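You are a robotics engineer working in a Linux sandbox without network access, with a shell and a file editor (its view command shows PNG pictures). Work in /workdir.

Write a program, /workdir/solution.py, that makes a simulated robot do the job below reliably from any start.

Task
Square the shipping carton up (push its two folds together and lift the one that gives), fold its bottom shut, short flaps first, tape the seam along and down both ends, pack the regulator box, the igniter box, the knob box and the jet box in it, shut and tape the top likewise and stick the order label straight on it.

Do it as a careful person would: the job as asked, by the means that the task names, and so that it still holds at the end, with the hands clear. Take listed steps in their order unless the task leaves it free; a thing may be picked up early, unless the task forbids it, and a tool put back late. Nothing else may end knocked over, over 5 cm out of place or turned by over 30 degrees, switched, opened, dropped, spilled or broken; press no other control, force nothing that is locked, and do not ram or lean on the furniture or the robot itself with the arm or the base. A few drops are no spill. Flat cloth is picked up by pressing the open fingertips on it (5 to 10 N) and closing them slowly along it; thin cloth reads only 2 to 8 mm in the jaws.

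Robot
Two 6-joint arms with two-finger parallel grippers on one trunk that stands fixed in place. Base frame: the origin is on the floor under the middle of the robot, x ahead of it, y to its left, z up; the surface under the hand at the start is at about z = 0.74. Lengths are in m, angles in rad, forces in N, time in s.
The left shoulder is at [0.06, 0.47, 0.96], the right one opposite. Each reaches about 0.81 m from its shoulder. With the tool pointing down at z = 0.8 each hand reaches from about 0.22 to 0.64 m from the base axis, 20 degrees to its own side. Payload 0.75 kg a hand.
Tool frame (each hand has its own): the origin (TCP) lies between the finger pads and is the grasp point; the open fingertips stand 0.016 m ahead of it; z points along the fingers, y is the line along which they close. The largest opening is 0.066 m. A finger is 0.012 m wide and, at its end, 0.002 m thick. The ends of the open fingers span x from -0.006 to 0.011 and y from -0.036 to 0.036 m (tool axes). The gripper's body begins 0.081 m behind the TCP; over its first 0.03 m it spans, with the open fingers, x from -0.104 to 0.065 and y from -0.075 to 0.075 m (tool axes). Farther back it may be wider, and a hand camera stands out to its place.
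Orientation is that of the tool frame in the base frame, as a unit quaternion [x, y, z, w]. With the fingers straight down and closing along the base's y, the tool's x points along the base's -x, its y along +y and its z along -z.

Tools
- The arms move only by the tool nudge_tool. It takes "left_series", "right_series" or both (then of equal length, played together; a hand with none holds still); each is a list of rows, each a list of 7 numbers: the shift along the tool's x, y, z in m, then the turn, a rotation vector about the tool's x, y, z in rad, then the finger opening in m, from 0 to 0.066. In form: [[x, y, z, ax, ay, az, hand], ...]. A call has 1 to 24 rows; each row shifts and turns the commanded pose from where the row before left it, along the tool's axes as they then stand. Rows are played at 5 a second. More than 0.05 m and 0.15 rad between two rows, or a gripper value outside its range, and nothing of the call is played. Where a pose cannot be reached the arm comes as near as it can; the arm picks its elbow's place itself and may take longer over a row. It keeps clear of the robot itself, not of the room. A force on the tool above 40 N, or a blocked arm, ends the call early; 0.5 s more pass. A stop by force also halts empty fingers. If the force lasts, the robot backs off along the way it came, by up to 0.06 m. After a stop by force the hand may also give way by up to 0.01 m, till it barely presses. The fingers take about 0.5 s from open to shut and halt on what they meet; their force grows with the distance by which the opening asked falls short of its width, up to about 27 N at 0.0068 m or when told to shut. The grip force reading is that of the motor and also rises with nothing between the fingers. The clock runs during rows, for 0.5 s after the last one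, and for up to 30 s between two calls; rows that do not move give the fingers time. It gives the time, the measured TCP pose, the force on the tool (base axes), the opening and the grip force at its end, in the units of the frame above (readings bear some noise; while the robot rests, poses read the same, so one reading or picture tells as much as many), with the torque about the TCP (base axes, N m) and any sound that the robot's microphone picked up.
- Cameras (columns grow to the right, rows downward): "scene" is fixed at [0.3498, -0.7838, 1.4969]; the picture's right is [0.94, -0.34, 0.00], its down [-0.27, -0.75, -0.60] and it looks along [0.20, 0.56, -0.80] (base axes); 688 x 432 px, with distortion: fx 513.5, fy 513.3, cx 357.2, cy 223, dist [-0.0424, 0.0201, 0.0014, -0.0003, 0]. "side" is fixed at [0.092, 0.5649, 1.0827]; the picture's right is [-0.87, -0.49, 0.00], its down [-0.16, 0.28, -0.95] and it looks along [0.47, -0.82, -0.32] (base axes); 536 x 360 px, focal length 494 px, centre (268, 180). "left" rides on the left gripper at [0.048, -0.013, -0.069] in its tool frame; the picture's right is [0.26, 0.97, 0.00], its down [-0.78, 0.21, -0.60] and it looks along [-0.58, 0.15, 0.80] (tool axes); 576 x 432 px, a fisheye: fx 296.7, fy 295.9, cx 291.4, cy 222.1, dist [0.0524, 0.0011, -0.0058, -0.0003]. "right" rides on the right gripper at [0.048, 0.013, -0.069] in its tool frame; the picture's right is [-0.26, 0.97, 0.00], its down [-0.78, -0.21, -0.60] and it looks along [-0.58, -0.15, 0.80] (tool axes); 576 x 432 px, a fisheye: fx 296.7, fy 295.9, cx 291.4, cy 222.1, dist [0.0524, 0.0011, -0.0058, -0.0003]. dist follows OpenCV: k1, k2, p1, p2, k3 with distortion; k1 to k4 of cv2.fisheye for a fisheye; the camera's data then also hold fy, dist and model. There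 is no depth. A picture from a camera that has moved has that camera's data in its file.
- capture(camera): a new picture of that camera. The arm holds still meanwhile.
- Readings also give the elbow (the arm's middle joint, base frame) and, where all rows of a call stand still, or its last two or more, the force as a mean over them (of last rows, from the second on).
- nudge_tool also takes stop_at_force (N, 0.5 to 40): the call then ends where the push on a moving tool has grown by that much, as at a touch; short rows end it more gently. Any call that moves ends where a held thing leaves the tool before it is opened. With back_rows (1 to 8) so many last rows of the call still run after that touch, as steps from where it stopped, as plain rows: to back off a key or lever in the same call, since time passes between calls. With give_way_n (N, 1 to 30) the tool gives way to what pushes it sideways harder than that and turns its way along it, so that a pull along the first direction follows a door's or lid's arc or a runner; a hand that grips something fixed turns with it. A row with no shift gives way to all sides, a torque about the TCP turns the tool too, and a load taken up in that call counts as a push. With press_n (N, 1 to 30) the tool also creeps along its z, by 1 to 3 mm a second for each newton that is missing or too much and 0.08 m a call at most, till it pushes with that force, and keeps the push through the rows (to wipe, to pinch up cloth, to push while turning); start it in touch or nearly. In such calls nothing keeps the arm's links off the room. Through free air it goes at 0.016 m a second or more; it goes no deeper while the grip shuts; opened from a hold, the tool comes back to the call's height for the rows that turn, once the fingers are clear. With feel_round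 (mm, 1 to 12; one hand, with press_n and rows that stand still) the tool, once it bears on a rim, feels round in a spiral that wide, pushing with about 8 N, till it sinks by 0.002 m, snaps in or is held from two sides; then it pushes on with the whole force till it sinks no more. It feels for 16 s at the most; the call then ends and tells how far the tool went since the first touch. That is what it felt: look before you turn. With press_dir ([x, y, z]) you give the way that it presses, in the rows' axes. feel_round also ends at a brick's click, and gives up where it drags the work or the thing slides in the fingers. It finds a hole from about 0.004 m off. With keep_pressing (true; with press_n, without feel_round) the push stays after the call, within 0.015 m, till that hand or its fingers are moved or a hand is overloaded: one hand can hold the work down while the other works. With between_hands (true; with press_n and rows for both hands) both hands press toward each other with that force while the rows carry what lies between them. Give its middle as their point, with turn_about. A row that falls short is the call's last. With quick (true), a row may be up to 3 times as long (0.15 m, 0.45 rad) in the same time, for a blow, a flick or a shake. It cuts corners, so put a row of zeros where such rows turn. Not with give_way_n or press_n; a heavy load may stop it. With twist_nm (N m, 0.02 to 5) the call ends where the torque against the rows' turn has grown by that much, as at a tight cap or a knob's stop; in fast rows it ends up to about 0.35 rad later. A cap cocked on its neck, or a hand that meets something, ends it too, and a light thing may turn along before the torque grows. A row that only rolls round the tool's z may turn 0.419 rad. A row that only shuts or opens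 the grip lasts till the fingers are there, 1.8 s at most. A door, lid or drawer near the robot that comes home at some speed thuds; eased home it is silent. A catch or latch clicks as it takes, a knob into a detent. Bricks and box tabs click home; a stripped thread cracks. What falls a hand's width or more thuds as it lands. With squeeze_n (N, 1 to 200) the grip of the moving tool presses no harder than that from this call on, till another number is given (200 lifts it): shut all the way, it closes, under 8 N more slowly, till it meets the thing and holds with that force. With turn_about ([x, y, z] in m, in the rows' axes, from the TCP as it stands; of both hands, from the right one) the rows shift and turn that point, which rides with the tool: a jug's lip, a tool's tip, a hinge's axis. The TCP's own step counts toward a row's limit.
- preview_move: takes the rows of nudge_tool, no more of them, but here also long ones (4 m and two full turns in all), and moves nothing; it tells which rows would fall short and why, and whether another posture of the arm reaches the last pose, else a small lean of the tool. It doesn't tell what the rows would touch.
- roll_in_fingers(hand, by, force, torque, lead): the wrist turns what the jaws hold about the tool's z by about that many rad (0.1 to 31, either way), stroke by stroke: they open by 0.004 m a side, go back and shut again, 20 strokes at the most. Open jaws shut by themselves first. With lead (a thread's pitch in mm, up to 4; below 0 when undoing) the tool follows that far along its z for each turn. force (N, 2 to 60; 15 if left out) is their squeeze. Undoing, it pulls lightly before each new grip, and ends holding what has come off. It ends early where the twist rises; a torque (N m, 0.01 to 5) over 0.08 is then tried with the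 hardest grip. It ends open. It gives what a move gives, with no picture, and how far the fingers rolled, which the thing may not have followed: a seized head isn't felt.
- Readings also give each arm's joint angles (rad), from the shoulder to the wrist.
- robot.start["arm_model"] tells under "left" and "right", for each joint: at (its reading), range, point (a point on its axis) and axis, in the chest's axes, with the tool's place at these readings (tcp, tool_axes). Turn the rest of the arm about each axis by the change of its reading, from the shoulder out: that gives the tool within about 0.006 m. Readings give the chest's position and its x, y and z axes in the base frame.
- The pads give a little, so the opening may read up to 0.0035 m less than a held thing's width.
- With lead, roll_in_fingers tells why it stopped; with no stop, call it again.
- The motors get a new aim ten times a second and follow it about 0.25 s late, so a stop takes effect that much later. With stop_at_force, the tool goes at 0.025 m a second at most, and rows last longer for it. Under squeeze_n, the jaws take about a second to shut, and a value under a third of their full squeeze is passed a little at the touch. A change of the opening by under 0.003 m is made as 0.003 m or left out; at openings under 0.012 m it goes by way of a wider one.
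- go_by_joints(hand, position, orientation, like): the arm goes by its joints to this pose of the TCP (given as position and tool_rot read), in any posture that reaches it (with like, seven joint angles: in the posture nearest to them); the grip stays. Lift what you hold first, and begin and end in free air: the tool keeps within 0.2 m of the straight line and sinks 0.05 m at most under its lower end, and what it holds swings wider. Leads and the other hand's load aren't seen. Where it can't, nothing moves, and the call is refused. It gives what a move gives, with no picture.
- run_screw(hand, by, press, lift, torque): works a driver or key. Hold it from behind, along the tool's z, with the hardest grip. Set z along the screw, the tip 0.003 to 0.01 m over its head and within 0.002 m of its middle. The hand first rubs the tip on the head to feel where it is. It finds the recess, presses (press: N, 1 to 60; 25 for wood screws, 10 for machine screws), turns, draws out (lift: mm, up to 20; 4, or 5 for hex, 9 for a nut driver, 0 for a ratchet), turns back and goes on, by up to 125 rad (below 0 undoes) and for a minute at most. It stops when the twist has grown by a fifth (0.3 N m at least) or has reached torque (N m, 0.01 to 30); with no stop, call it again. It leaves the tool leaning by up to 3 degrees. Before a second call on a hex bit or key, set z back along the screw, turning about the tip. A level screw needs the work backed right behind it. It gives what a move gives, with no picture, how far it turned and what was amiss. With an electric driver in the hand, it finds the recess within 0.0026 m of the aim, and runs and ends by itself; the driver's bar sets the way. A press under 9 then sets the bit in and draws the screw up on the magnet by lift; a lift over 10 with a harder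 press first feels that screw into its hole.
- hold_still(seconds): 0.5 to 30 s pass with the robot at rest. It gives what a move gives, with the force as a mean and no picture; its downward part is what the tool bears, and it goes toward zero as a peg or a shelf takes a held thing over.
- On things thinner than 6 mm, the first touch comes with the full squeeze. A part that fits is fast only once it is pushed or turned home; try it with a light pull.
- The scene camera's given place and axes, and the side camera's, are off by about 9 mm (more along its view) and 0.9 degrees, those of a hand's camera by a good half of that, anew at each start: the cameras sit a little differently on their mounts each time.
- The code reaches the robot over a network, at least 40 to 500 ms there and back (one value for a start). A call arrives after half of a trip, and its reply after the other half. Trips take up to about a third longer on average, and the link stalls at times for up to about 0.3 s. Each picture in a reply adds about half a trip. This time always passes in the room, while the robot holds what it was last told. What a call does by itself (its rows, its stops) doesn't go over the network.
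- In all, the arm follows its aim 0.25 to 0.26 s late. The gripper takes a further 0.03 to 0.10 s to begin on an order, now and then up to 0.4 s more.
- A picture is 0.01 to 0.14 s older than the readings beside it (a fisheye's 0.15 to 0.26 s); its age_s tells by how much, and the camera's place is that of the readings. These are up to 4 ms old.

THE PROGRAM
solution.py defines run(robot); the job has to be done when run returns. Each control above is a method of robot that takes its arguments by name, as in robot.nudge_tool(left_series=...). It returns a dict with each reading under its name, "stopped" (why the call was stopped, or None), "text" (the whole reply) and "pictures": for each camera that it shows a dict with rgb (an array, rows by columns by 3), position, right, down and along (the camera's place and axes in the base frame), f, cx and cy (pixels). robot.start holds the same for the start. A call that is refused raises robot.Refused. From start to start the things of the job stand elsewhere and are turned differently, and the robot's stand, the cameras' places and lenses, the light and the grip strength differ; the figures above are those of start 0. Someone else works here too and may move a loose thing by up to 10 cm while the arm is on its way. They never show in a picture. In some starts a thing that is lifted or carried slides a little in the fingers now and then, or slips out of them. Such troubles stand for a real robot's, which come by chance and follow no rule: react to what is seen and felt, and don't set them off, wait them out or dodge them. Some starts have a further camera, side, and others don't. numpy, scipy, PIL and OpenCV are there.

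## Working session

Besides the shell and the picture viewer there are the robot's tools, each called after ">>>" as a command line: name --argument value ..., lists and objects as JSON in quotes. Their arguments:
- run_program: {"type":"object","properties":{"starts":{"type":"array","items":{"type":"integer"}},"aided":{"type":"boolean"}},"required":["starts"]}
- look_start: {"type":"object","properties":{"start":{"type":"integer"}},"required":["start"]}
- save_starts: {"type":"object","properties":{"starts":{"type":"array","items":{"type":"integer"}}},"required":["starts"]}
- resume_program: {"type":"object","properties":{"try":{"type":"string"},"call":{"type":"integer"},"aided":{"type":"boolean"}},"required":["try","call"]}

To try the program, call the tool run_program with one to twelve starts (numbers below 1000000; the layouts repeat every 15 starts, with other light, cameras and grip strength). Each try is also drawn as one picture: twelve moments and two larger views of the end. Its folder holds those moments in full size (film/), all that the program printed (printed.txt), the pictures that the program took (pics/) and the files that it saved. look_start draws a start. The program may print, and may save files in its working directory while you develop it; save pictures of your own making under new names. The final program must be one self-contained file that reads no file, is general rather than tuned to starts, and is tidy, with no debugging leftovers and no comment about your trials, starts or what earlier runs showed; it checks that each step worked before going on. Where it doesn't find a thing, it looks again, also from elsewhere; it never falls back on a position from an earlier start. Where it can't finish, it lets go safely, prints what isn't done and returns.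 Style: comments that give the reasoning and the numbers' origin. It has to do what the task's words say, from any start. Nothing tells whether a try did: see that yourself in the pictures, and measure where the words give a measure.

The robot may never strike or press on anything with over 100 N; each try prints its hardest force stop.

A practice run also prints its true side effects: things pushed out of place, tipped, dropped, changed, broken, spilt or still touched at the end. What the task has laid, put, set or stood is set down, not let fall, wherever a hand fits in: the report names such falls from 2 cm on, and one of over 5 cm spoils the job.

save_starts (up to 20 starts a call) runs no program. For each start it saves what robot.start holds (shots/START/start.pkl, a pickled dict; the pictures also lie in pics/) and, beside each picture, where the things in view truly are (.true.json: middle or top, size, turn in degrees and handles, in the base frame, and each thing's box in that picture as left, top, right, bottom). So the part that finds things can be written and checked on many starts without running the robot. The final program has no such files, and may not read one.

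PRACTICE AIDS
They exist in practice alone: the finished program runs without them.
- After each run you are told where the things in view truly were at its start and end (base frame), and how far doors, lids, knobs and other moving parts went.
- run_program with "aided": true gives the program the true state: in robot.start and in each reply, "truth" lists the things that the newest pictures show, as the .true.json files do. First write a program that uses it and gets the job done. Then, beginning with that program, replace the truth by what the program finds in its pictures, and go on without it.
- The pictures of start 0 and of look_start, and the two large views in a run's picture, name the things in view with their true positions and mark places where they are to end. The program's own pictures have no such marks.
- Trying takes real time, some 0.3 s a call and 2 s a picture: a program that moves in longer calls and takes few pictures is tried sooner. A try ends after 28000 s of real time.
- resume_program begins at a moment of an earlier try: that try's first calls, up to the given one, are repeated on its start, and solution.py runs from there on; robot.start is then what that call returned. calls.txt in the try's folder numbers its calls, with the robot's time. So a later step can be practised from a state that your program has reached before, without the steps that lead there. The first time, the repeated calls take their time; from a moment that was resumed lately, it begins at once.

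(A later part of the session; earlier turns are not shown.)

```bash
cd /workdir && cat src/g_flaps.py src/h_tape.py src/e_survey.py
```

```text
# ------------------------------------------------------------ folding flaps
# A flap bent to an angle comes back to about 0.7 of it less 19 degrees. The empty carton slides
# at a touch, so opposite flaps are always folded together, the left hand taking those at +t and +v.

def short_flap_pose(carton, arm, angle, radius, roll, across=0.0):
    """The hand with its outer fingertip behind its short flap, 'radius' from the hinge."""
    out = carton.t * arm.sign
    point = carton.at(0.119 * arm.sign, across * arm.sign, -0.005) + (Z * cos(angle) - out * sin(angle)) * radius
    return tipped(point, frame(-out * sin(roll) - Z * cos(roll), out, carton.v), arm.grip, out)


def long_flap_axes(carton, arm, roll, lean=45):
    """The hands lean apart along the seam, and by 'roll' away from it."""
    out, side = carton.v * arm.sign, carton.t * arm.sign
    return frame(-out * sin(roll) - (Z * cos(lean) + side * sin(lean)) * cos(roll), out, -side)


def long_flap_pose(carton, arm, angle, radius=0.066, roll=10, lean=45):
    """The hand with its outer fingertip behind its long flap."""
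    out = carton.v * arm.sign
    point = carton.at(0.025 * arm.sign, 0.087 * arm.sign, -0.002) + (Z * cos(angle) - out * sin(angle)) * radius
    return tipped(point, long_flap_axes(carton, arm, roll, lean), arm.grip, out)


def sweep(rig, pose, first, last):
    """Lead both hands through pose(arm, angle) from one angle to another."""
    angles = np.linspace(first, last, int(abs(last - first) / 4) + 2)
    rig.follow({arm: [pose(arm, angle) for angle in angles] for arm in rig.arms}, rig.arms)
    rig.state(last)  #D


def hover(rig, pose, angles, gap):
    """Bring both hands down to the first of their poses, in postures that reach them all."""
    for arm in rig.arms:
        arm.grip = gap
        poses = [pose(arm, angle) for angle in angles]
        rig.approach(arm, [(0, [offset(poses[0], Z * 0.08)] + poses, None)], gap)
    rig.go({arm: pose(arm, angles[0]) for arm in rig.arms}, exact=True)


def fold_short_flaps(rig, last):
    """Fold both short flaps to an angle. Going down between the long flaps they square the tube;
    where it is askew, they are pushed nearer to its sharp corners, which helps."""
    carton = rig.things["carton"]

    def pose(arm, angle):
        return short_flap_pose(carton, arm, angle, np.interp(angle, (90, 120), (0.066, 0.04)),
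                               np.interp(angle, (80, 125), (30, 15)), (carton.pose[3] - 90) * 0.001)

    hover(rig, pose, range(-12, last, 11), 0.04)
    sweep(rig, pose, -10, 50)
    sweep(rig, pose, 50, last)
    sweep(rig, pose, last, 45)
    rig.shift({arm: Z * 0.05 for arm in rig.arms})
    carton.pose[3:] = 90, 0, 0.7 * last - 19, 0, 0.7 * last - 19


def crease_short_flaps(rig):
    """Pinch the short flaps back against the inside of their walls. They then stay down by themselves."""
    carton = rig.things["carton"]

    def pose(arm, depth):
        out = carton.t * arm.sign
        return tipped(carton.at(0.132 * arm.sign, -0.015, -0.005 - depth), frame(-out * sin(5) - Z * cos(5), out, carton.v), arm.grip, out)

    hover(rig, pose, (-0.045, 0.035), 0.064)
    for gap, depth in ((0.064, 0.035), (0.045, 0.035), (0.03, 0.035), (0.02, 0.035), (0.014, 0.035), (0.064, 0.035), (0.064, -0.11)):
        rig.left.grip = rig.right.grip = gap
        rig.go({arm: pose(arm, depth) for arm in rig.arms}, 0.002 if gap < 0.064 else 0.006, rig.arms)
        rig.state(gap)  #D
    carton.pose[[5, 7]] = 87


def splay_long_flaps(rig):
    """Bend the long flaps outward, to make room for the hand that packs."""
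    carton = rig.things["carton"]

    def pose(arm, angle):
        return long_flap_pose(carton, arm, angle, 0.062, 0, 25)

    hover(rig, pose, range(14, -60, -12), 0)
    sweep(rig, pose, 14, -58)
    sweep(rig, pose, -58, -5)
    rig.shift({arm: Z * 0.08 for arm in rig.arms})
    carton.pose[[4, 6]] = -22


def fold_long_flaps(rig):
    """Fold the long flaps over the short ones, and leave the left hand holding both down."""
    carton, (left, right) = rig.things["carton"], rig.arms

    def pose(arm, angle):
        return long_flap_pose(carton, arm, angle, np.interp(angle, (40, 90), (0.066, 0.053)))

    def straddle(arm, across, up, roll):
        return tipped(carton.at(0.07 * arm.sign, across * arm.sign, up), long_flap_axes(carton, arm, roll), OPEN, -carton.v * arm.sign)

    if carton.upright:
        # The goods leave no room to crease the short flaps. So each hand straddles its long flap, presses its
        # short flap down with the inner finger, and tips the long flap over it with the outer one.
        keys = (0.075, 0.075, 0), (0.036, 0.06, 0), (0.036, -0.014, 0), (0.024, -0.012, -22)
        hover(rig, lambda arm, i: straddle(arm, *keys[i]) if i < 4 else pose(arm, i), (0, 1, 2, 3, 40, 70, 98), OPEN)
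        for key in keys[1:]:
            rig.go({arm: straddle(arm, *key) for arm in rig.arms}, 0.006, rig.arms)
            rig.state(key)  #D
        rig.go({arm: pose(arm, 40) for arm in rig.arms}, 0.006, rig.arms)
        rig.state(40)  #D
        left.grip = right.grip = 0.04
    else:
        hover(rig, pose, range(-12, 99, 11), 0.04)
        sweep(rig, pose, -8, 40)
    sweep(rig, pose, 40, 98)
    left.grip = OPEN
    for roll in (10, 0):
        rig.go({left: long_flap_pose(carton, left, 98, 0.053, roll)}, 0.004, [left])
    rig.go({right: offset(right.aim, Z * 0.03, 0.08)})
    rig.go({left: tipped(carton.at(-0.045, 0, -0.016), long_flap_axes(carton, left, 0, 50))}, 0.008, [left])
    rig.state()  #D
    carton.pose[4:] = 90


# ------------------------------------------------------------------- taping
# The right hand takes the gun's handle close to the head, at a slant that keeps the hand off the roll.

GUN_GRIP = np.array([-0.04, -0.016, -0.004]), frame([sin(35), 0, -cos(35)], -Y)
SWING_SPOT = np.array([0.43, -0.52, 0])   # where the hand turns the gun round, clear of the carton


def roller_pose(carton, along, up, lean):
    """The hand's pose with the gun's roller at a place on the seam, the gun hanging head down and leaning forward."""
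    a, b = -Z * cos(lean) - carton.t * sin(lean), Z * sin(lean) - carton.t * cos(lean)
    G = np.column_stack([a, b, np.cross(a, b)])
    return carton.at(along, 0, up) + G @ (GUN_GRIP[0] - ROLLER), G @ GUN_GRIP[1]


def gun_way(gun, carton):
    """From the gun at rest to the gun hanging ready. It is stood on its head (193 mm from the grip) before
    it is lifted: held level, it would twist in the fingers."""
    def raised(place, pitch, course, up):
        return level(place, TABLE + 0.193 * sin(pitch) + 0.025 * cos(pitch) + up), turn(Z, course) @ turn(Y, pitch) @ GUN_GRIP[1]

    start, first, last = gun.centre + gun.axes @ GUN_GRIP[0], gun.pose[2], carton.pose[2] + 90
    return ([raised(start + (SWING_SPOT - start) * pitch / 50, pitch, first, 0.008 * (pitch > 0)) for pitch in range(0, 51, 5)],
            [raised(SWING_SPOT, np.interp(course, (110, last), (50, 90)), course, np.interp(course, (first, first + 20), (0.008, 0.06)))
             for course in np.linspace(first, last, 16)])


def fetch_gun(rig):
    arm, gun, carton = rig.right, rig.things["tape gun"], rig.things["carton"]
    sight(rig, arm, gun)
    lift, swing = gun_way(gun, carton)
    rig.approach(arm, [(0, [offset(lift[0], Z * 0.12)] + lift + swing + [roller_pose(carton, -0.17, -0.03, -30)], None)], 0.05)
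    locate([rig.look(arm)], gun)
    lift, swing = gun_way(gun, carton)
    rig.go({arm: offset(lift[0], Z * 0.05)}, exact=True)
    rig.go({arm: lift[0]}, 0.01, exact=True)
    rig.jaws({arm: 0})
    rig.follow({arm: through(lift, 0.012, 0.06)}, [arm])
    rig.follow({arm: through(swing, 0.02, 0.1)})


def stow_gun(rig):
    arm = rig.right
    lift, swing = gun_way(rig.things["tape gun"], rig.things["carton"])
    rig.shift({arm: Z * 0.14})
    rig.go({arm: (level(swing[-1][0], arm.aim[0][2]), swing[-1][1])}, 0.03)
    rig.follow({arm: through([arm.aim] + swing[::-1], 0.02, 0.1)})
    rig.follow({arm: through(lift[::-1], 0.012, 0.06)}, [arm])
    rig.jaws({arm: 0.05})
    rig.go({arm: offset(arm.aim, Z * 0.08, 0.05)})


def run_tape(rig):
    """One stroke: up the far end wall, along the seam and down the near end wall, where the blade cuts.
    The left hand holds the flaps until the tape does, and then keeps the carton from sliding."""
    carton, (left, right) = rig.things["carton"], rig.arms

    def roll(*keys):
        rig.follow({right: through([right.aim] + [roller_pose(carton, *key) for key in keys], 0.006, 0.05)}, [right])
        rig.state(keys[-1])  #D

    def steady(across, up):
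        away = carton.t * cos(63) + carton.v * sin(63)
        return tipped(carton.at(0, across, up), frame(-Z - away, left_of(away), Z))

    rig.go({right: roller_pose(carton, -0.19, -0.03, -30)})
    rig.go({right: roller_pose(carton, -0.16, -0.055, -30)}, exact=True)
    rig.shift({left: -Z * 0.012}, touching=[left])
    # The roller (12 mm in radius) is aimed 32 mm into the end walls and about 20 mm into the top.
    roll((-0.15, -0.055, -20), (-0.104, -0.055, -20))
    roll((-0.104, -0.008, -20))
    roll((-0.114, 0.006, -20), (-0.118, 0.018, -16), (-0.119, 0.018, -8), (-0.119, -0.006, -8), (-0.07, -0.007, 0))
    rig.shift({left: Z * 0.065})
    left.grip = 0
    rig.go({left: steady(0.062, 0.02)}, exact=True)
    rig.go({left: steady(0.062, -0.026)}, 0.006, [left])
    roll((0.02, -0.009, 15), (0.11, -0.014, 48))
    rig.go({left: steady(0.012, -0.028)}, 0.01, [left])
    roll((0.134, -0.012, 50), (0.141, -0.01, 52), (0.106, -0.008, 52))
    roll((0.106, -0.05, 52))
    roll((0.14, -0.057, 45), (0.15, -0.057, 20), (0.16, -0.057, 8))
    roll((0.24, -0.057, 8))
    rig.shift({left: Z * 0.1 + carton.v * 0.05})


def tape_seam(rig):
    locate([rig.view(rig.right, rig.things["carton"].at(-0.24, -0.1, 0.24), rig.things["carton"].centre)], rig.things["carton"])
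    fetch_gun(rig)
    rig.save("gun")  #D
    run_tape(rig)
    rig.rest(rig.left)
    stow_gun(rig)
    examine(rig, rig.things["carton"])


# ------------------------------------------------------- finding the things

# Places of the camera, what it looks at and the hand's roll. They cover the table and
# differ much in the wrist's three angles, whose offsets could not be told apart otherwise.
VIEWS = {"right": [((0.36, -0.30, 1.18), (0.46, -0.24), -70), ((0.44, -0.50, 1.15), (0.53, -0.55), 0),
                   ((0.50, -0.60, 1.06), (0.47, -0.40), -110), ((0.28, -0.55, 1.04), (0.50, -0.42), 40),
                   ((0.48, -0.34, 1.10), (0.45, -0.26), 110), ((0.36, -0.10, 1.08), (0.45, -0.25), 160),
                   ((0.38, -0.12, 1.08), (0.45, 0.04), 0)],
         "left": [((0.36, 0.20, 1.16), (0.47, 0.13), 40), ((0.50, 0.34, 1.06), (0.46, 0.12), 100),
                  ((0.28, 0.32, 1.04), (0.47, 0.13), -30), ((0.48, 0.20, 1.10), (0.45, 0.10), -110),
                  ((0.34, 0.04, 1.08), (0.45, 0.12), -160), ((0.35, 0.04, 1.10), (0.45, -0.16), 20),
                  ((0.48, 0.12, 1.05), (0.45, -0.10), 70)]}
BOX_ZONE = (0.24, 0.72, -0.2, 0.45)


def wanted():
    """The things of the job, each with the zone to search and how far its heading may differ."""
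    return [(flat_carton(), (0.25, 0.8, -0.6, 0.1), 40),
            *[(Box(name), BOX_ZONE, 90) for name in BOXES],
            (Thing("label", "paper", label_shape, [0, 0, 0], LABEL_Z, bulk=FEEDER), (0.42, 0.78, -0.08, 0.42), 40),
            (Thing("tape gun", "red", lambda: GUN_RED, [0, 0, 15], TABLE + GUN_HALF, bulk=GUN_BULK), (0.3, 0.8, -0.85, -0.3), 60)]


def convincing(fit):
    """Labels on the boxes and shadows spoil up to a third of a true outline."""
    return fit[0] > 0.6 and fit[1] > 25


def survey(rig):
    """Look over the table with both hands, find the things and calibrate the arms on them."""
    shots, missing = [], wanted()
    rig.rest(rig.left)
    for shift in (np.zeros(3), np.array([0.04, 0.06, 0.04]), np.array([0, -0.08, 0.04])):
        for arm in (rig.right, rig.left):
            for eye, target, roll in VIEWS[arm.side]:
                shot, known = rig.view(arm, eye + shift, level(target + shift[:2], TABLE), roll), list(rig.things.values())
                if known and align(shot, known):
                    shots.append(shot)
                    calibrate(shots, known, 0.01)
                for entry in list(missing):
                    if convincing(find([shot], *entry)):
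                        rig.things[entry[0].name] = entry[0]
                        missing.remove(entry)
                if rig.things and not known:
                    shots.append(shot)
            rig.rest(arm)
        if not rig.things:
            continue
        for slack in (0.01, 0.003, 0.001):
            calibrate(shots, list(rig.things.values()), slack)
        for shot in shots:
            shot.slack[:] = 0
        tally = calibrate(shots, list(rig.things.values()), 0)
        log("survey", [np.degrees(a.offset).round(1) for a in rig.arms], (tally[..., 0].sum(1) / np.maximum(tally[..., 1].sum(1), 1)).round(1), tally.sum(0).tolist())  #D
        # What fits badly in most shots was mistaken, or has been moved meanwhile.
        for thing, (fits, shown) in zip(list(rig.things.values()), tally.sum(0)):
            if fits < 0.5 * shown:
                missing += [entry for entry in wanted() if entry[0].name == rig.things.pop(thing.name, thing).name]
        for entry in list(missing):
            if convincing(find(shots[-14:], *entry)):
                rig.things[entry[0].name] = entry[0]
                missing.remove(entry)
        if not missing:
            rig.front, rig.edge = table_edges(shots)
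            log('edges', rig.front, rig.edge)  #D
            return
    raise Trouble("not found: " + ", ".join(entry[0].name for entry in missing))


def table_edges(shots):
    """Where the table's colour ends toward the robot and toward the neighbouring bench."""
    def end(points):
        seen = sum(sample(shot.lit, shot.pixels(points)) for shot in shots)
        table = sum(sample(shot.colour("table"), shot.pixels(points)) for shot in shots)
        return points[0, np.cumsum(np.percentile(table / (seen + 0.1), 80, axis=0) - 0.4).argmax()]
    return (end(grid(np.arange(0.34, 0.18, -0.004), np.arange(-0.5, 0.22, 0.01), TABLE).swapaxes(0, 1))[0],
            end(grid(np.arange(0.32, 0.7, 0.01), np.arange(0.2, 0.55, 0.004), TABLE))[1])


def locate(shots, thing):
    """Bring a thing's pose up to date. It may have been moved by 10 cm. False if it is not seen."""
    start = thing.pose.copy()
    best = refine(shots, thing, (12, 8, 4, 3)), thing.pose.copy()
    if best[0][0] < 0.8:
        thing.pose = start.copy()
        x, y = start[:2] + thing.faces().mean((0, 1))[:2] - thing.centre[:2]
        fit = find(shots, thing, (x - 0.14, x + 0.14, y - 0.14, y + 0.14), 90 if isinstance(thing, Box) else 40)
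        best = max(best, (fit, thing.pose), key=lambda b: b[0][0] * b[0][1])
    thing.pose = best[1] if convincing(best[0]) else start
    log("   locate", thing.name, np.round(best[0], 2), thing.pose, "moved", (thing.pose - start)[:3] * [1000, 1000, 1])  #D
    return convincing(best[0])


def sight(rig, arm, thing):
    """Look at a thing from above, and from other sides if it is not seen from there."""
    middle, shots = thing.faces().mean((0, 1)), []
    for back, aside, height, roll in ((0.07, 0, 0.3, 0), (0.05, 0.1, 0.36, 90), (0.1, -0.12, 0.34, -90), (0, 0, 0.4, 170)):
        toward = unit(level(SHOULDER[arm.side] - middle))
        shots.append(rig.view(arm, middle + toward * back + left_of(toward) * aside + Z * height, middle, roll))
        if locate(shots[-1:], thing) or len(shots) > 1 and locate(shots, thing):
            return shots[-1]
    raise Trouble(f"the {thing.name} is not to be seen")


def examine(rig, carton, angles=None):
    """Look at the opened carton from both sides and bring its pose up to date. 'angles' are guesses of its walls' angle."""
    middle = carton.faces().mean((0, 1))
    shots = [rig.view(arm, middle + [-0.1, 0.24 * arm.sign, 0.27], middle) for arm in rig.arms]
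    start = carton.pose.copy()
    for angle in angles or start[3:4]:
        carton.pose = start.copy()
        carton.pose[3] = angle
        if locate(shots, carton):
            rig.state("truth")  #D
            return shots
    raise Trouble("the carton is not as it should be")
```

```bash
cd /workdir && cat src/i_boxes.py src/j_label.py; cat dev/mk2.py dev/mock.py
```

```text
# ---------------------------------------------------------------- the boxes

# Two stacks on the seam's line, the lower box first: place along the seam, and the box below.
PACKING = {"regulator box": (-0.058, None), "igniter box": (-0.058, "regulator box"),
           "knob box": (0.022, None), "jet box": (0.022, "knob box")}


def box_grip(box, quarter, tilt, slide=0.0):
    """A grip on a box's upper 20 mm, as a tool pose in the box's own axes. The hand leans by 'tilt' toward its bulky side."""
    a = heading(90 * quarter)
    point = Z * max(box.size[2] - 0.02, 0.01) + a * slide
    return tipped(point, frame(-Z * cos(tilt) - a * sin(tilt), left_of(a), a))


def box_grips(box):
    """All grips that the jaws are wide enough for, the plainest first."""
    grips = [(abs(tilt) / 60 + abs(slide) * 20, box_grip(box, quarter, tilt, slide))
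             for quarter, tilt, slide in product(range(4), (0, 15, -15, 30, -30, 45, -45), (0, 0.022, -0.022))
             if box.size[1 - quarter % 2] < 0.06 and abs(slide) < box.size[quarter % 2] / 2 - 0.015]
    return [grip for _, grip in sorted(grips, key=lambda g: g[0])]


def holding(grip, pose, z=TABLE):
    """The hand's pose while it holds a box at a pose."""
    return level(pose, z) + turn(Z, pose[2]) @ grip[0], turn(Z, pose[2]) @ grip[1]


def way_to(grip, pose):
    """The hand's way down to a box on the table. It runs along the fingers, and so also under the label."""
    end = holding(grip, pose)
    return [offset(end, Z * 0.015, 0.085), offset(end, Z * 0.015), end]


def usable(arm, way, faces, least=0.008):
    """Whether the open hand can follow a way, with its wrist bent forward, and keeps clear of some faces."""
    return (any(chain[:, 4].min() > 0.25 for chain in arm.postures(way))
            and min(clearance(hand_balls(pose, OPEN), faces) for pose in way) > least)


def surroundings(rig, *skip):
    """Faces of all but the table top and the things to skip."""
    return rig.faces(*skip)[1:]


def packing_ways(rig, box, carton):
    """Grips for packing a box, each with the hand's way down into the carton, the roomiest first.
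    The jaws shut across the seam, for the hand is narrow enough only that way."""
    along, below = PACKING[box.name]
    z = TABLE + 2 * CARD + (BOXES[below][1][2] if below else 0)
    found = []
    for half_turn, lean in product((0, 180), range(5, 31, 5)):
        grip = box_grip(box, 0, lean * cos(half_turn))
        end = holding(grip, [*carton.at(along)[:2], carton.pose[2] + half_turn], z)
        way = [offset(end, level(-0.2 * along * carton.t, 0.955 - z)), offset(end, Z * 0.03), end]
        if any(chain[:, 4].min() > 0.25 for chain in rig.left.postures(way)):
            room = min(clearance(hand_balls(pose, OPEN)[:len(BODY)], carton.faces()) for pose in through(way))
            found.append((room, grip, way))
    found.sort(key=lambda entry: -entry[0])
    return [(grip, way) for room, grip, way in found if room > min(0.01, found[0][0] - 0.001)]


def take_box(rig, arm, box, grip):
    """Pick a box up. The last look, from just above it, takes out what the arm's calibration leaves."""
    rig.approach(arm, [(0, way_to(grip, box.pose), None)], OPEN)
    planned = box.pose.copy()
    if not locate([rig.look(arm)], box) or np.linalg.norm(box.pose[:2] - planned[:2]) > 0.02:
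        raise Trouble(f"the {box.name} is not where it was")
    box.pose[2] = planned[2] + wrap(box.pose[2] - planned[2], box.symmetry)
    way = way_to(grip, box.pose)
    rig.go({arm: offset(way[1], back=0.025)}, exact=True)
    rig.follow({arm: through([arm.aim] + way[1:], 0.008)})
    rig.jaws({arm: 0})
    width = np.abs(grip[1][:, 1] @ box.size)
    if not -0.006 < arm.gap - width < 0.004:
        raise Trouble(f"the {box.name} was not gripped")
    del rig.things[box.name]
    arm.load = [np.array([[*(grip[1].T @ (np.array([s * (box.size[0] - box.size[1]) / 2, 0, box.size[2] / 2]) - grip[0])), 0.033]
                          for s in (-1, 1)])]
    rig.follow({arm: through(way[::-1], 0.012)})


def put_box(rig, arm, box, way):
    """Set the held box down at the end of a way and withdraw along it."""
    rig.approach(arm, [(0, way, None)], 0)
    rig.go({arm: way[0]}, exact=True)
    rig.go({arm: way[1]}, 0.012, exact=True)
    rig.go({arm: offset(way[2], -Z * 0.002)}, 0.004, [arm])
    arm.load = []
    rig.state(box.name)  #D
    rig.jaws({arm: min(OPEN, arm.gap + 0.016)})
    rig.follow({arm: through(way[::-1], 0.012)})


def clear_boxes(rig, keep_out):
    """Move each box that lies in the work's way (given as balls), or where it could not be packed from."""
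    boxes = [rig.things[name] for name in BOXES]
    carton = Carton(True, station(rig), COURSE, 90, (-22, 0, -22, 0))
    packing = {box: packing_ways(rig, box, carton)[0][0] for box in boxes}
    spots = [np.array([x, y, a]) for x in np.arange(rig.front + 0.03, 0.63, 0.015) for y in np.arange(0, rig.edge - 0.03, 0.015)
             for a in range(0, 360, 30)]

    def fine(box, pose, faces):
        return (clearance(keep_out, box.faces(pose)) > 0
                and usable(rig.left, way_to(packing[box], pose), np.concatenate([faces, carton.faces()]), 0.012))

    def vacant(box, pose, faces):
        foot = box.rim(pose)[0, :, ::3].reshape(-1, 3)
        return (foot[:, 0].min() > rig.front + 0.005 and foot[:, 1].max() < rig.edge - 0.005
                and clearance(np.pad(foot + Z * 0.01, ((0, 0), (0, 1))), faces) > 0.018)

    def plan(arm, box, good):
        faces = surroundings(rig, box)
        grips = [grip for grip in box_grips(box) if usable(arm, way_to(grip, box.pose), faces, 0.004)]
        for pose in sorted(spots, key=lambda p: np.linalg.norm(p[:2] - box.pose[:2])) if grips else ():
            if good(box, pose) and vacant(box, pose, faces):
                for grip in grips:
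                    if usable(arm, way_to(grip, pose), faces):
                        return arm, box, grip, pose

    def parked(box, pose):
        return fine(box, pose, surroundings(rig, box, rig.things["carton"]))

    def handed_over(box, pose):
        return usable(rig.left, way_to(box_grip(box, 0, 15), pose), surroundings(rig, box))

    for _ in range(12):
        waiting = [box for box in boxes if not parked(box, box.pose)]
        if not waiting:
            return
        plans = (plan(arm, box, good) for arm, good in ((rig.left, parked), (rig.right, handed_over)) for box in waiting)
        arm, box, grip, pose = next(filter(None, plans), [None] * 4)
        if not box:
            break
        log("park", box.name, arm.side, box.pose, "->", pose)  #D
        take_box(rig, arm, box, grip)
        put_box(rig, arm, box, way_to(grip, pose))
        box.pose, rig.things[box.name] = pose.astype(float), box
        locate([rig.look(arm)], box)
        if arm is rig.right:
            rig.rest(arm)
    raise Trouble("the boxes cannot be moved out of the way")


def make_room(rig):
    place, lean = squaring_plan(rig)
    rim = flat_carton(place).rim().reshape(-1, 3)
    keep_out = np.vstack([[[*level(centre, TABLE + 0.02), 0.165] for centre in (PIVOT, station(rig))],
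                          np.pad(rim, ((0, 0), (0, 1)), constant_values=0.015),
                          hand_balls(stop_pose(place, lean, 30, OPEN), OPEN) + [0, 0, 0, 0.015],
                          hand_balls(stop_pose(place, lean, 52, 0), 0) + [0, 0, 0, 0.015]])
    clear_boxes(rig, keep_out)


def pack(rig):
    arm, carton = rig.left, rig.things["carton"]
    rig.rest(rig.right)
    for name in PACKING:
        box = rig.things[name]
        faces, ways = surroundings(rig, box), packing_ways(rig, box, carton)
        for (grip, way), spin in product(ways, range(0, 360, box.symmetry)):
            if usable(arm, way_to(grip, box.pose + [0, 0, spin]), faces, 0.004):
                break
        else:
            raise Trouble(f"the {name} cannot be packed from where it lies")
        box.pose[2] += spin
        take_box(rig, arm, box, grip)
        put_box(rig, arm, box, way)
    examine(rig, carton)


# ---------------------------------------------------------------- the label

def label_pose(point, course, pitch, side):
    """The left fingertips at a point, one over the other, pointing along a heading and down by 'pitch'."""
    return tipped(point, frame(heading(course) * cos(pitch) - Z * sin(pitch), Z * side))


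def stick_label(rig):
    """Pinch the end that sticks out of the feeder, and lay the label beside the seam, parallel to it."""
    carton, label, (left, right) = rig.things["carton"], rig.things["label"], rig.arms
    sight(rig, left, label)
    target, u = carton.at(0, 0.044), -carton.t

    def taking(slant, side):
        a = label.axes[:, 0]
        end = label_pose(label.centre - a * (LABEL_HALF[0] - 0.016) - Z * 0.002, label.pose[2] + slant, 15, side)
        return [offset(end, Z * 0.08, 0.06), offset(end, -Z * 0.007, 0.05), end, offset(end, Z * 0.03 - a * 0.03), offset(end, Z * 0.13 - a * 0.06)]

    def laying(slant, side):
        # The label droops by 30 degrees, so its far end lands first; the hand then draws it out flat.
        return [label_pose(target - u * back + Z * up, bearing(u) + slant, 22, side)
                for up, back in ((0.11, 0.026), (0.05, 0.026), (0.025, 0.036), (0.008, 0.04))]

    def dab(along, across, up):
        return tipped(target + u * along + carton.v * across + Z * up, frame(-Z + carton.v * 0.5 - u * 0.15, u))

    options = []
    for slant, side in product((0, -15, 15, -30, -45, -60), (1, -1)):
        room = min(clearance(hand_balls(pose, 0.03)[:len(BODY)], rig.faces(label)) for pose in taking(slant, side))
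        options.append((abs(slant) / 100 + 100 * max(0, 0.015 - room), taking(slant, side) + laying(slant, side), (slant, side)))
    rig.approach(right, [(0, [dab(0.06, -0.05, 0.14), dab(0.04, 0, 0), dab(-0.05, 0, 0)], None)], 0)
    how = rig.approach(left, options, 0.03)
    log("label", how)  #D
    way = taking(*how)
    rig.go({left: way[1]}, exact=True)
    rig.go({left: way[2]}, 0.008, exact=True)
    rig.jaws({left: 0})
    rig.follow({left: through(way[2:], 0.006)})
    way = laying(*how)
    rig.go({left: way[0]}, exact=True)
    rig.go({left: way[1]}, 0.01, exact=True)
    rig.follow({left: through(way[1:], 0.005)}, [left])
    rig.go({right: dab(0.04, 0, 0.03)}, exact=True)
    rig.go({right: dab(0.04, 0, -0.015)}, 0.005, [right])
    rig.jaws({left: 0.008})
    away = -heading(bearing(u) + how[0])
    rig.follow({left: through([left.aim] + [offset(left.aim, away * far + Z * up) for far, up in ((0.02, 0), (0.06, 0.01), (0.12, 0.08))], 0.005)})
    for along, across in product((0.04, 0, -0.042), (-0.022, 0.022)):
        rig.follow({right: through([right.aim, offset(right.aim, Z * 0.03), dab(along, across, 0.015), dab(along, across, -0.015)], 0.008)}, [right])
    rig.shift({right: Z * 0.1})
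    rig.state()  #D
    rig.rest(*rig.arms)


"""kinematic dry run of the whole job on the true layouts"""
import sys,json,glob,os,time,numpy as np
sys.path.insert(0,'/workdir/dev'); from mock import Mock
os.chdir('/tmp'); EDGE={0:(0.305,0.265),1:(0.255,0.465),4:(0.305,0.4),8:(0.305,0.4),11:(0.255,0.265),13:(0.255,0.265)}
if os.path.exists('/workdir/dev/edges.json'): EDGE={int(k):v for k,v in json.load(open('/workdir/dev/edges.json')).items()}
def layout(n): return __import__('pickle').load(open('/workdir/dev/truths.pk','rb'))[n]
def dry(n,last=99,verb=''):
    g={}; exec(compile(open('/workdir/solution.py').read(),'solution.py','exec'),g); T=layout(n); g['Shot']=lambda *a:None; out=[]
    def log(*a):
        s=' '.join(map(str,a)); out.append(s)
        if verb and __import__('re').search(verb,s): print('  ',s[:150])
    g['log']=log; g['Rig'].keep=g['Rig'].save=lambda *a:None
    def survey(rig):
        for e in g['wanted']():
            t=e[0]; k={'label':'order label','tape gun':'red tape gun'}.get(t.name,t.name); v=T[k]
            t.pose=np.array([*v['centre'][:2],g['wrap'](v['yaw']+(90 if 'box' in k or 'label' in k else 0),180 if 'label' in k else 360)]); rig.things[t.name]=t
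        rig.front,rig.edge=EDGE.get(n,(0.255,0.35)); rig.rest(*rig.arms)
    g['STEPS'][0]=survey; g['locate']=lambda *a,**k:True; g['LAST']=last
    d0=g['drag']
    def drag(rig,p,s): d0(rig,p,s); rig.things['carton'].pose[:2]+=s[:2]
    g['drag']=drag; j0=g['Rig'].jaws; t0=g['take_box']
    def take(rig,arm,box,grip):
        def jaws(s,gaps): j0(s,gaps); arm.gap=abs(grip[1][:,1]@box.size)
        g['Rig'].jaws=jaws; t0(rig,arm,box,grip); g['Rig'].jaws=j0
    g['take_box']=take
    exec(open('/workdir/dev/mkhook.py').read(),g) if os.path.exists('/workdir/dev/mkhook.py') else 0
    m=Mock(g); c=time.time(); g['run'](m); print('layout',n,'clock',round(m.t),'cpu',round(time.time()-c),'tight:',[l.split(']')[-1].strip() for l in out if l.startswith('travel') and float(l.split()[-1])<-0.002])
if __name__=='__main__':
    for n in eval(sys.argv[1]): dry(n,int(sys.argv[2]),sys.argv[3] if len(sys.argv)>3 else '')
import sys,numpy as np,pickle,os
from scipy.spatial.transform import Rotation as Rot
class Mock:
    """kinematics only: plays rows exactly"""
    class Refused(Exception): pass
    def __init__(s,g,q=None,truth=None):
        s.g=g; s.t=0; s.truth=truth; s.q=q or {'left':np.array([0.955,0.532,0.946,0,1.677,0.953]),'right':np.array([0.583,0.257,1.456,0,1.44,0.579])}
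        s.P={k:g['forward'](k,v) for k,v in s.q.items()}; s.gap={'left':0.066,'right':0.066}; s.start=s.reply()
    def reply(s,text=''):
        r={'clock':s.t,'stopped':None,'text':text,'pictures':{}}
        for k in s.q:
            p,R=s.g['forward'](k,s.q[k]); r.update({k+'_position':list(p),k+'_tool_rot':list(Rot.from_matrix(R).as_quat()),k+'_contact_force':[0,0,0],k+'_moment':[0,0,0],k+'_finger_gap':s.gap[k],k+'_gripper_force':0,k+'_joint angles':list(np.insert(s.q[k],2,0))})
        if s.truth: r['truth']=s.truth
        return r
    def nudge_tool(s,**a):
        text=''
        for k in s.q:
            rows=a.get(k+'_series',[]); assert len(rows)<=24
            for row in rows:
                assert np.linalg.norm(row[:3])<=0.05 and np.linalg.norm(row[3:6])<=0.15 and 0<=row[6]<=0.066,row
                p,R=s.P[k]; s.P[k]=(p+R@row[:3],R@Rot.from_rotvec(row[3:6]).as_matrix()); s.gap[k]=row[6]
                c=s.g['inverse'](k,s.P[k]); q=min(c,key=lambda q:np.abs(q-s.q[k]).sum()) if c else None
                if q is None or np.abs(q-s.q[k]).max()>0.9: print('MOCK out of reach',k,s.P[k][0].round(3),s.q[k].round(1)); text='out of reach'; s.P[k]=(p,R); break
                s.q[k]=q
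        s.t+=0.2*len(rows)+0.8
        return s.reply(text)
    def go_by_joints(s,hand,position,orientation,like):
        print('MOCK go_by_joints',hand); s.q[hand]=np.delete(like,2); s.P[hand]=s.g['forward'](hand,s.q[hand]); return s.reply()
    def hold_still(s,seconds): s.t+=seconds; return s.reply()
    def capture(s,camera):
        s.t+=0.5; return dict(pictures={camera:dict(position=[0,0,0],right=[1,0,0],down=[0,1,0],along=[0,0,1],f=300,fy=300,dist=[0]*4,cx=0,cy=0,rgb=np.zeros((9,9,3),np.uint8))},text='')
if __name__=='__main__':
    os.chdir('/tmp'); g={}; exec(open('/workdir/solution.py').read(),g); g['Shot']=lambda *a:None; m=Mock(g); g['run'](m); print('mock ok',round(m.t),'s')
```

```bash
cd /workdir && cat src/b_vision.py; cat dev/vt.py
```

```text
# ------------------------------------------------------------------ vision
# Only the hand cameras are used: they can be put wherever the view is good.
# Each thing is a model of known size whose outline is fitted to colour edges.

def soft(x):
    return 1 / (1 + np.exp(-np.clip(x, -30, 30)))


def tones(rgb):
    """Log ratios R/G and G/B, which shade leaves alone, and the log brightness."""
    c = np.log(rgb + 4)
    return np.stack([c[..., 0] - c[..., 1], c[..., 1] - c[..., 2], c.max(-1)], -1)


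def sample(image, pixels):
    """Interpolated values at any array of pixel places; zero outside the picture."""
    flat = pixels.reshape(-1, 2).astype(np.float32)
    sheet = np.resize(flat, (len(flat) // 1000 + 1, 1000, 2))
    values = cv2.remap(image, sheet, None, cv2.INTER_LINEAR).reshape(-1, *image.shape[2:])
    return values[:len(flat)].reshape(*pixels.shape[:-1], *image.shape[2:])


def grid(xs, ys, z):
    return np.stack(np.broadcast_arrays(np.asarray(xs)[:, None], np.asarray(ys)[None, :], z), -1)


# Colours as log ratios (R/G, G/B) less those of the table top, which takes out the
# light and the camera's cast, each with the distance it may stray off that hue.
COLOURS = {"card": (0.18, 0.16, 0.07), "tape": (0.40, 0.50, 0.10), "paper": (-0.05, -0.18, 0.07),
           "blue": (-0.22, -0.50, 0.12), "red": (0.65, 0.07, 0.13), "green": (-0.36, 0.09, 0.12),
           "yellow": (0.12, 0.58, 0.10)}


class Shot:
    """A picture from a hand's fisheye camera, with the joint angles it was taken at."""

    def __init__(self, arm, picture):
        self.arm, self.q = arm, arm.q.copy()
        self.focal = np.array([picture["f"], picture["fy"]])
        self.centre = np.array([picture["cx"], picture["cy"]])
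        self.dist = picture["dist"]
        U, _, V = np.linalg.svd(np.column_stack([picture[k] for k in ("right", "down", "along")]))
        p, R = forward(arm.side, self.q)
        self.mount = R.T @ (picture["position"] - p), R.T @ U @ V
        self.slack = np.zeros(3)
        self.rgb = cv2.GaussianBlur(picture["rgb"].astype(np.float32), (0, 0), 0.8)
        tone = tones(cv2.GaussianBlur(self.rgb, (0, 0), 0.8))
        self.tone = tone - self.table_tone(tone).astype(np.float32)
        # The robot is nearly black: less than 0.4 of the table's brightness.
        self.lit = soft((self.tone[..., 2] + 0.9) / 0.08)
        self.maps = {}

    def table_tone(self, tone):
        """Tone of the table top, the brightest yellowish surface in the working area."""
        seen = sample(tone, self.pixels(grid(np.arange(0.31, 0.62, 0.005), np.arange(-0.6, 0.25, 0.005), TABLE)))
        seen = seen[seen[..., 2] > 3.5]
        known = self.arm.table_tone
        if known is not None:
            seen = seen[np.linalg.norm(seen[:, :2] - known[:2], axis=1) < 0.1]
            if len(seen) < 300:
                return np.append(known[:2], np.percentile(tone[..., 2], 95))
        if not len(seen):
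            raise Trouble("the table is not in view")
        green = seen[:, 2] - np.maximum(seen[:, 0], 0)
        found = np.median(seen[green >= np.percentile(green, 85 if known is None else 50)], axis=0)
        if known is None:
            self.arm.table_tone = found
        return found

    def camera(self):
        """True place and axes of the camera, by the arm's calibration."""
        p, R = forward(self.arm.side, self.q + self.arm.offset)
        error = self.arm.mount_error
        return p + R @ (self.mount[0] + error[3:]), rot(self.slack) @ R @ rot(error[:3]) @ self.mount[1]

    def bent(self, angle):
        k, a = self.dist, np.minimum(angle**2, 2.2)
        return angle * (1 + a * (k[0] + a * (k[1] + a * (k[2] + a * k[3]))))

    def pixels(self, points):
        p, R = self.camera()
        v = (points - p) @ R
        r = np.hypot(v[..., 0], v[..., 1]) + 1e-12
        return v[..., :2] * (self.bent(np.arctan2(r, v[..., 2])) / r)[..., None] * self.focal + self.centre

    def rays(self, pixels):
        m = (pixels - self.centre) / self.focal
        r = np.linalg.norm(m, axis=-1, keepdims=True) + 1e-12
        angles = np.linspace(0, 1.6, 200)
        a = np.interp(r, self.bent(angles), angles)
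        return np.concatenate([m / r * np.sin(a), np.cos(a)], -1) @ self.camera()[1].T

    def colour(self, name):
        """For each pixel, how surely (0 to 1) it has this colour."""
        if name not in self.maps:
            a, b, bright = np.moveaxis(self.tone, -1, 0)
            if name == "table":
                like = soft((0.07 - np.hypot(a, b)) / 0.012) * soft((bright + 0.7) / 0.08)
            else:
                ca, cb, stray = COLOURS[name]
                size = np.hypot(ca, cb)
                along, off = (a * ca + b * cb) / size**2, np.abs(a * cb - b * ca) / size
                floor = -0.45 if name == "paper" else -1.3
                like = (soft((along - 0.5) / 0.1) * soft((stray * (1 + 0.5 * np.maximum(along, 0)) - off) / 0.015)
                        * soft((bright - floor) / 0.08))
            self.maps[name] = like.astype(np.float32)
        return self.maps[name]

    def share(self, name, points):
        """Of those points that the robot does not hide: the share with this colour, and their count."""
        pixels = self.pixels(points)
        seen = sample(self.lit, pixels) > 0.5
        return (sample(self.colour(name), pixels)[seen] > 0.5).mean() if seen.any() else 0.0, seen.sum()

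    def outline(self, thing, pose=None):
        """Which of a thing's edge points lie on its outline here, their pixels and outward normals."""
        rim = self.pixels(thing.rim(pose))
        mask = np.zeros(self.lit.shape, np.uint8)
        for face in np.round(np.clip(rim, -2000, 2000) * 8).astype(np.int32):
            cv2.fillPoly(mask, [face.reshape(-1, 2)], 255, shift=3)
        along = np.gradient(rim, axis=2)
        normal = (along / (np.linalg.norm(along, axis=-1, keepdims=True) + 1e-9))[..., ::-1] * [1, -1]
        ahead, behind = sample(mask, rim + 2 * normal) > 127, sample(mask, rim - 2 * normal) > 127
        good = (ahead != behind) & (rim > 4).all(-1) & (rim < np.array(mask.shape[::-1]) - 5).all(-1)
        good[:, :, [0, -1]] = False
        index, rim = np.flatnonzero(good), rim.reshape(-1, 2)
        index = index[np.unique(np.round(rim[index] / 4), axis=0, return_index=True)[1]]
        return index, rim[index], np.where(ahead[..., None], -normal, normal).reshape(-1, 2)[index]

    def straddle(self, thing, width, pose=None):
        """Points (2, n, 3) that lie 'width' inside and outside a thing's outline; 60 pairs at the most."""
        index, pixels, normals = self.outline(thing, pose)
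        thin = slice(None, None, len(index) // 60 + 1)
        points = thing.rim(pose).reshape(-1, 3)[index[thin]]
        out = self.rays(pixels[thin] + normals[thin]) - self.rays(pixels[thin])
        out *= width / np.linalg.norm(out, axis=1, keepdims=True)
        return np.array([points - out, points + out])

    def contrast(self, thing, pairs):
        """For sets of such points: the share of pairs with the thing's colour inside and another outside."""
        if pairs.shape[2] < 8:
            return np.zeros(len(pairs))
        pixels, own = self.pixels(pairs), self.colour(thing.colour)
        other = (1 - own) * (1 if thing.colour == "paper" else self.lit)
        return (sample(own, pixels[:, 0]) * sample(other, pixels[:, 1])).sum(1) / max(pairs.shape[2], 30)

    def edges(self, thing, pixels, normals, reach):
        """Along each normal: the offset in pixels at which the thing's colour ends, and how clearly."""
        steps, rows = np.arange(-reach - 5, reach + 6), np.arange(len(pixels))
        line = pixels[:, None] + normals[:, None] * steps[:, None]
        own, rgb = sample(self.colour(thing.colour), line), sample(self.rgb, line)

        def mean(values, first, last):
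            return np.mean([values[:, 5 + d:6 + d + 2 * reach] for d in range(first, last + 1)], axis=0)

        jump = mean(rgb, -3, -2) - mean(rgb, 2, 3)
        size = np.linalg.norm(jump, axis=-1)
        score = mean(own, -4, -2) * (1 - mean(own, 2, 5)) * size / (size + 10) * (1 - 0.3 * (steps[5:-5] / reach)**2)
        if thing.colour != "paper":  # An edge against black is a finger, except on the black label feeder.
            score *= mean(sample(self.lit, line), 3, 5)
        best = score.argmax(1)
        profile = np.einsum("nkc,nc->nk", rgb[rows[:, None], best[:, None] + np.arange(1, 10)], jump[rows, best])
        slope = np.maximum(-np.diff(profile), 0)**3 + 1e-9
        return steps[5 + best] + slope @ (np.arange(8) - 3.5) / slope.sum(1), score[rows, best]


class Thing:
    """A model made of flat faces. Its pose is x, y, a heading in degrees and any further shape values."""

    def __init__(self, name, colour, shape, pose, z=TABLE, detail=12, bulk=np.zeros((0, 4, 3))):
        self.name, self.colour, self.shape, self.z, self.detail = name, colour, shape, z, detail
        self.pose, self.bulk = np.array(pose, float), bulk   # bulk: parts of other colours

    @property
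    def centre(self):
        return level(self.pose, self.z)

    @property
    def axes(self):
        return turn(Z, self.pose[2])

    def faces(self, pose=None):
        pose = self.pose if pose is None else pose
        return self.shape(*pose[3:]) @ turn(Z, pose[2]).T + level(pose, self.z)

    def solid(self):
        return np.concatenate([self.faces(), self.bulk @ self.axes.T + self.centre])

    def rim(self, pose=None):
        faces, s = self.faces(pose), np.linspace(0, 1, self.detail)[:, None]
        return faces[:, :, None] * (1 - s) + np.roll(faces, -1, 1)[:, :, None] * s


def seek(shots, thing, span, swing, step):
    """Try poses within 'span' and 'swing' of the present one and keep the one with the best contrast."""
    radius = np.linalg.norm(thing.shape(*thing.pose[3:])[..., :2], axis=-1).max()
    shifts = np.arange(-round(span / step), round(span / step) + 1) * step
    shifts = grid(shifts, shifts, 0).reshape(-1, 1, 1, 3)
    best, start = (0, thing.pose), thing.pose
    for angle in np.linspace(-swing, swing, 2 * int(np.ceil(np.radians(swing) * radius / step)) + 1):
        pose = start + np.eye(len(start))[2] * angle
        score = sum(shot.contrast(thing, shot.straddle(thing, 0.8 * step, pose) + shifts) for shot in shots)
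        if score.max() > best[0]:
            best = score.max(), pose + np.pad(shifts[score.argmax(), 0, 0, :2], (0, len(pose) - 2))
    thing.pose = best[1]
    return best[0]


def align(shot, things):
    """Turn a camera whose arm is not yet calibrated (it may be 7 degrees off) onto the known things."""
    place, axes = shot.camera()
    tilts = np.radians(np.arange(-7, 7.1))
    turns = np.array(list(product(tilts, tilts, tilts[1::2]))) @ axes.T
    matrices = Rotation.from_rotvec(turns).as_matrix()[:, None]
    score = sum(shot.contrast(t, place + (shot.straddle(t, 0.016 * np.linalg.norm(t.centre - place)) - place) @ matrices)
                for t in things)
    if np.max(score) > 0.3:
        shot.slack[:] = turns[score.argmax()]
    return np.max(score) > 0.3


def adjust(pairs, unknowns, reaches=(8, 4, 3)):
    """Move the unknowns until each thing's outline lies on the edges in its shots.

    pairs: (shot, thing). unknowns: (array to change in place, its likely value, its spread).
    Returns for each pair the count of points that fit and the count that the robot does not hide."""
    slots = [(array, i, np.broadcast_to(likely, array.shape)[i], np.broadcast_to(spread, array.shape)[i])
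             for array, likely, spread in unknowns for i in range(len(array))]
    for reach in reaches:
        rows, misfit, tally = [np.eye(len(slots))], [[(a[i] - likely) / spread for a, i, likely, spread in slots]], []
        for shot, thing in pairs:
            index, pixels, normals = shot.outline(thing)
            if len(index) < 8:
                tally.append((0, 0))
                continue
            offset, clear = shot.edges(thing, pixels, normals, reach)
            fits = (clear > 0.2) & (np.abs(offset) < 2)
            tally.append((fits.sum(), (fits | (sample(shot.lit, pixels - 3 * normals) > 0.5)).sum()))
            # Errors of neighbouring points go together, so each counts as good to 3 pixels only.
            weight = np.sqrt(clear * (clear > 0.2) / (1 + (3 * offset / reach)**2)) / 3
            slopes = np.zeros((len(index), len(slots)))
            for j, (array, i, _, spread) in enumerate(slots):
                if any(array is a for a in (thing.pose, shot.slack, shot.arm.offset, shot.arm.mount_error)):
                    array[i] += 1e-3 * spread
                    slopes[:, j] = ((shot.pixels(thing.rim().reshape(-1, 3)[index]) - pixels) * normals).sum(1) / 1e-3
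                    array[i] -= 1e-3 * spread
            rows.append(slopes * weight[:, None])
            misfit.append(-offset * weight)
        change = np.linalg.lstsq(np.vstack(rows), -np.concatenate(misfit), rcond=None)[0]
        for (array, i, _, spread), d in zip(slots, change):
            array[i] += d * spread
    return np.array(tally)


def loose(thing):
    """A thing's pose as an unknown for adjust(), hardly tied to its present value."""
    return thing.pose, thing.pose.copy(), [0.03, 0.03, 15, 4, 6, 6, 6, 6][:len(thing.pose)]


def refine(shots, thing, reaches=(8, 4, 3)):
    """Fit a thing's pose. Returns the share of its visible outline that fits, and how many points do."""
    fits, shown = adjust([(shot, thing) for shot in shots], [loose(thing)], reaches).sum(0)
    return fits / max(shown, 1), fits


def find(shots, thing, zone, swing):
    """Look for a thing anywhere in a zone (x from, to, y from, to): where its colour is densest,
    the outline is tried. Returns what refine() gives for the best place."""
    faces = thing.shape(*thing.pose[3:])
    low, high = faces.min((0, 1)), faces.max((0, 1))
    size, middle, start = (high - low)[:2].min(), (low + high) / 2, thing.pose.copy()
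    points = grid(np.arange(*zone[:2], 0.005), np.arange(*zone[2:], 0.005), thing.z + middle[2])
    votes = sum(sample(shot.colour(thing.colour), shot.pixels(points)) for shot in shots)
    votes = cv2.GaussianBlur(votes, (0, 0), 0.35 * size / 0.005, borderType=cv2.BORDER_CONSTANT)
    best = (0, 0), start
    for _ in range(3):
        peak = points.reshape(-1, 3)[votes.argmax()]
        if votes.max() < 0.08 or best[0][0] > 0.7:
            break
        votes[np.linalg.norm(points - peak, axis=-1) < 0.6 * size] = 0
        thing.pose = np.append((peak - turn(Z, start[2]) @ middle)[:2], start[2:])
        step = np.clip(size / 16, 0.004, 0.012)
        seek(shots, thing, 5 * step, swing, step)
        best = max(best, (refine(shots, thing, (12, 8, 4, 3) if step > 0.006 else (6, 4, 3)), thing.pose.copy()), key=lambda b: b[0][0] * b[0][1])
    thing.pose = best[1]
    return best[0]


def calibrate(shots, things, slack):
    """Fit the arms' joint offsets, their cameras' mounts and the things' poses to all shots at once.

    The spreads are the robot's stated errors. Each shot may turn by 'slack' (rad) on its own account."""
    arms = list(dict.fromkeys(shot.arm for shot in shots))
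    unknowns = ([(arm.offset, 0, np.radians([0.7, 0.5, 0.5, 2.5, 2.5, 2.5])) for arm in arms]
                + [(arm.mount_error, 0, [0.008] * 3 + [0.0035] * 3) for arm in arms]
                + [(shot.slack, 0, slack) for shot in shots if slack] + [loose(thing) for thing in things])
    return adjust(list(product(shots, things)), unknowns, (10, 6) if slack > 0.005 else (5, 3)).reshape(len(shots), -1, 2)


"""offline helpers"""
import sys,json,os,glob
for f in sorted(glob.glob('/workdir/src/[a-y]_*.py')): exec(compile(open(f).read(),f,'exec'))
def log(*a):
    if VERB: print(*a)
VERB=False
def shot(arm,q,pic): arm.q=np.array(q); return Shot(arm,pic)
def draw(s,things,sc=0.48):
    im=np.clip(s.rgb[...,::-1],0,255).astype(np.uint8).copy()
    for t in things:
        i,px,nr=s.outline(t)
        if len(i)<8: continue
        off,cl=s.edges(t,px,nr,3)
        for a,g in zip(px,(cl>0.2)&(np.abs(off)<2)): cv2.circle(im,tuple(a.round().astype(int)),1,(0,255,0) if g else (255,0,255),-1)
    return cv2.resize(im,None,fx=sc,fy=sc,interpolation=cv2.INTER_AREA)
def sheet(ims,cols):
    ims=list(ims)
    while len(ims)%cols: ims.append(ims[0]*0)
    cv2.imwrite('/tmp/m.png',np.vstack([np.hstack(ims[i:i+cols]) for i in range(0,len(ims),cols)]))
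def true_pose(T,t):
    k={'label':'order label','tape gun':'red tape gun'}.get(t.name,t.name); v=T[k]; yaw=v['yaw']+(90 if 'box' in k or 'label' in k else 0)
    return np.array([*v['centre'][:2],yaw])
def err(T,t):
    e=t.pose[:3]-true_pose(T,t); e[2]=wrap(e[2],90 if t.name=='knob box' else 180); return (e*[1000,1000,1]).round(1)
class Replay:
    """gives a run's stored shots in turn"""
    def __init__(s,run):
        s.files=sorted(glob.glob(f'/workdir/runs/{run}/shot_*.pkl')); s.things={}; s.left,s.right=s.arms=Arm('left'),Arm('right'); s.T={}; s.shots=[]
    def rest(s,*a): pass
    def view(s,arm,*a):
        d=pickle.load(open(s.files.pop(0),'rb')); s.T.update(d['truth']); s.shots.append(shot(arm,d['q'],d['pic'])); return s.shots[-1]
```

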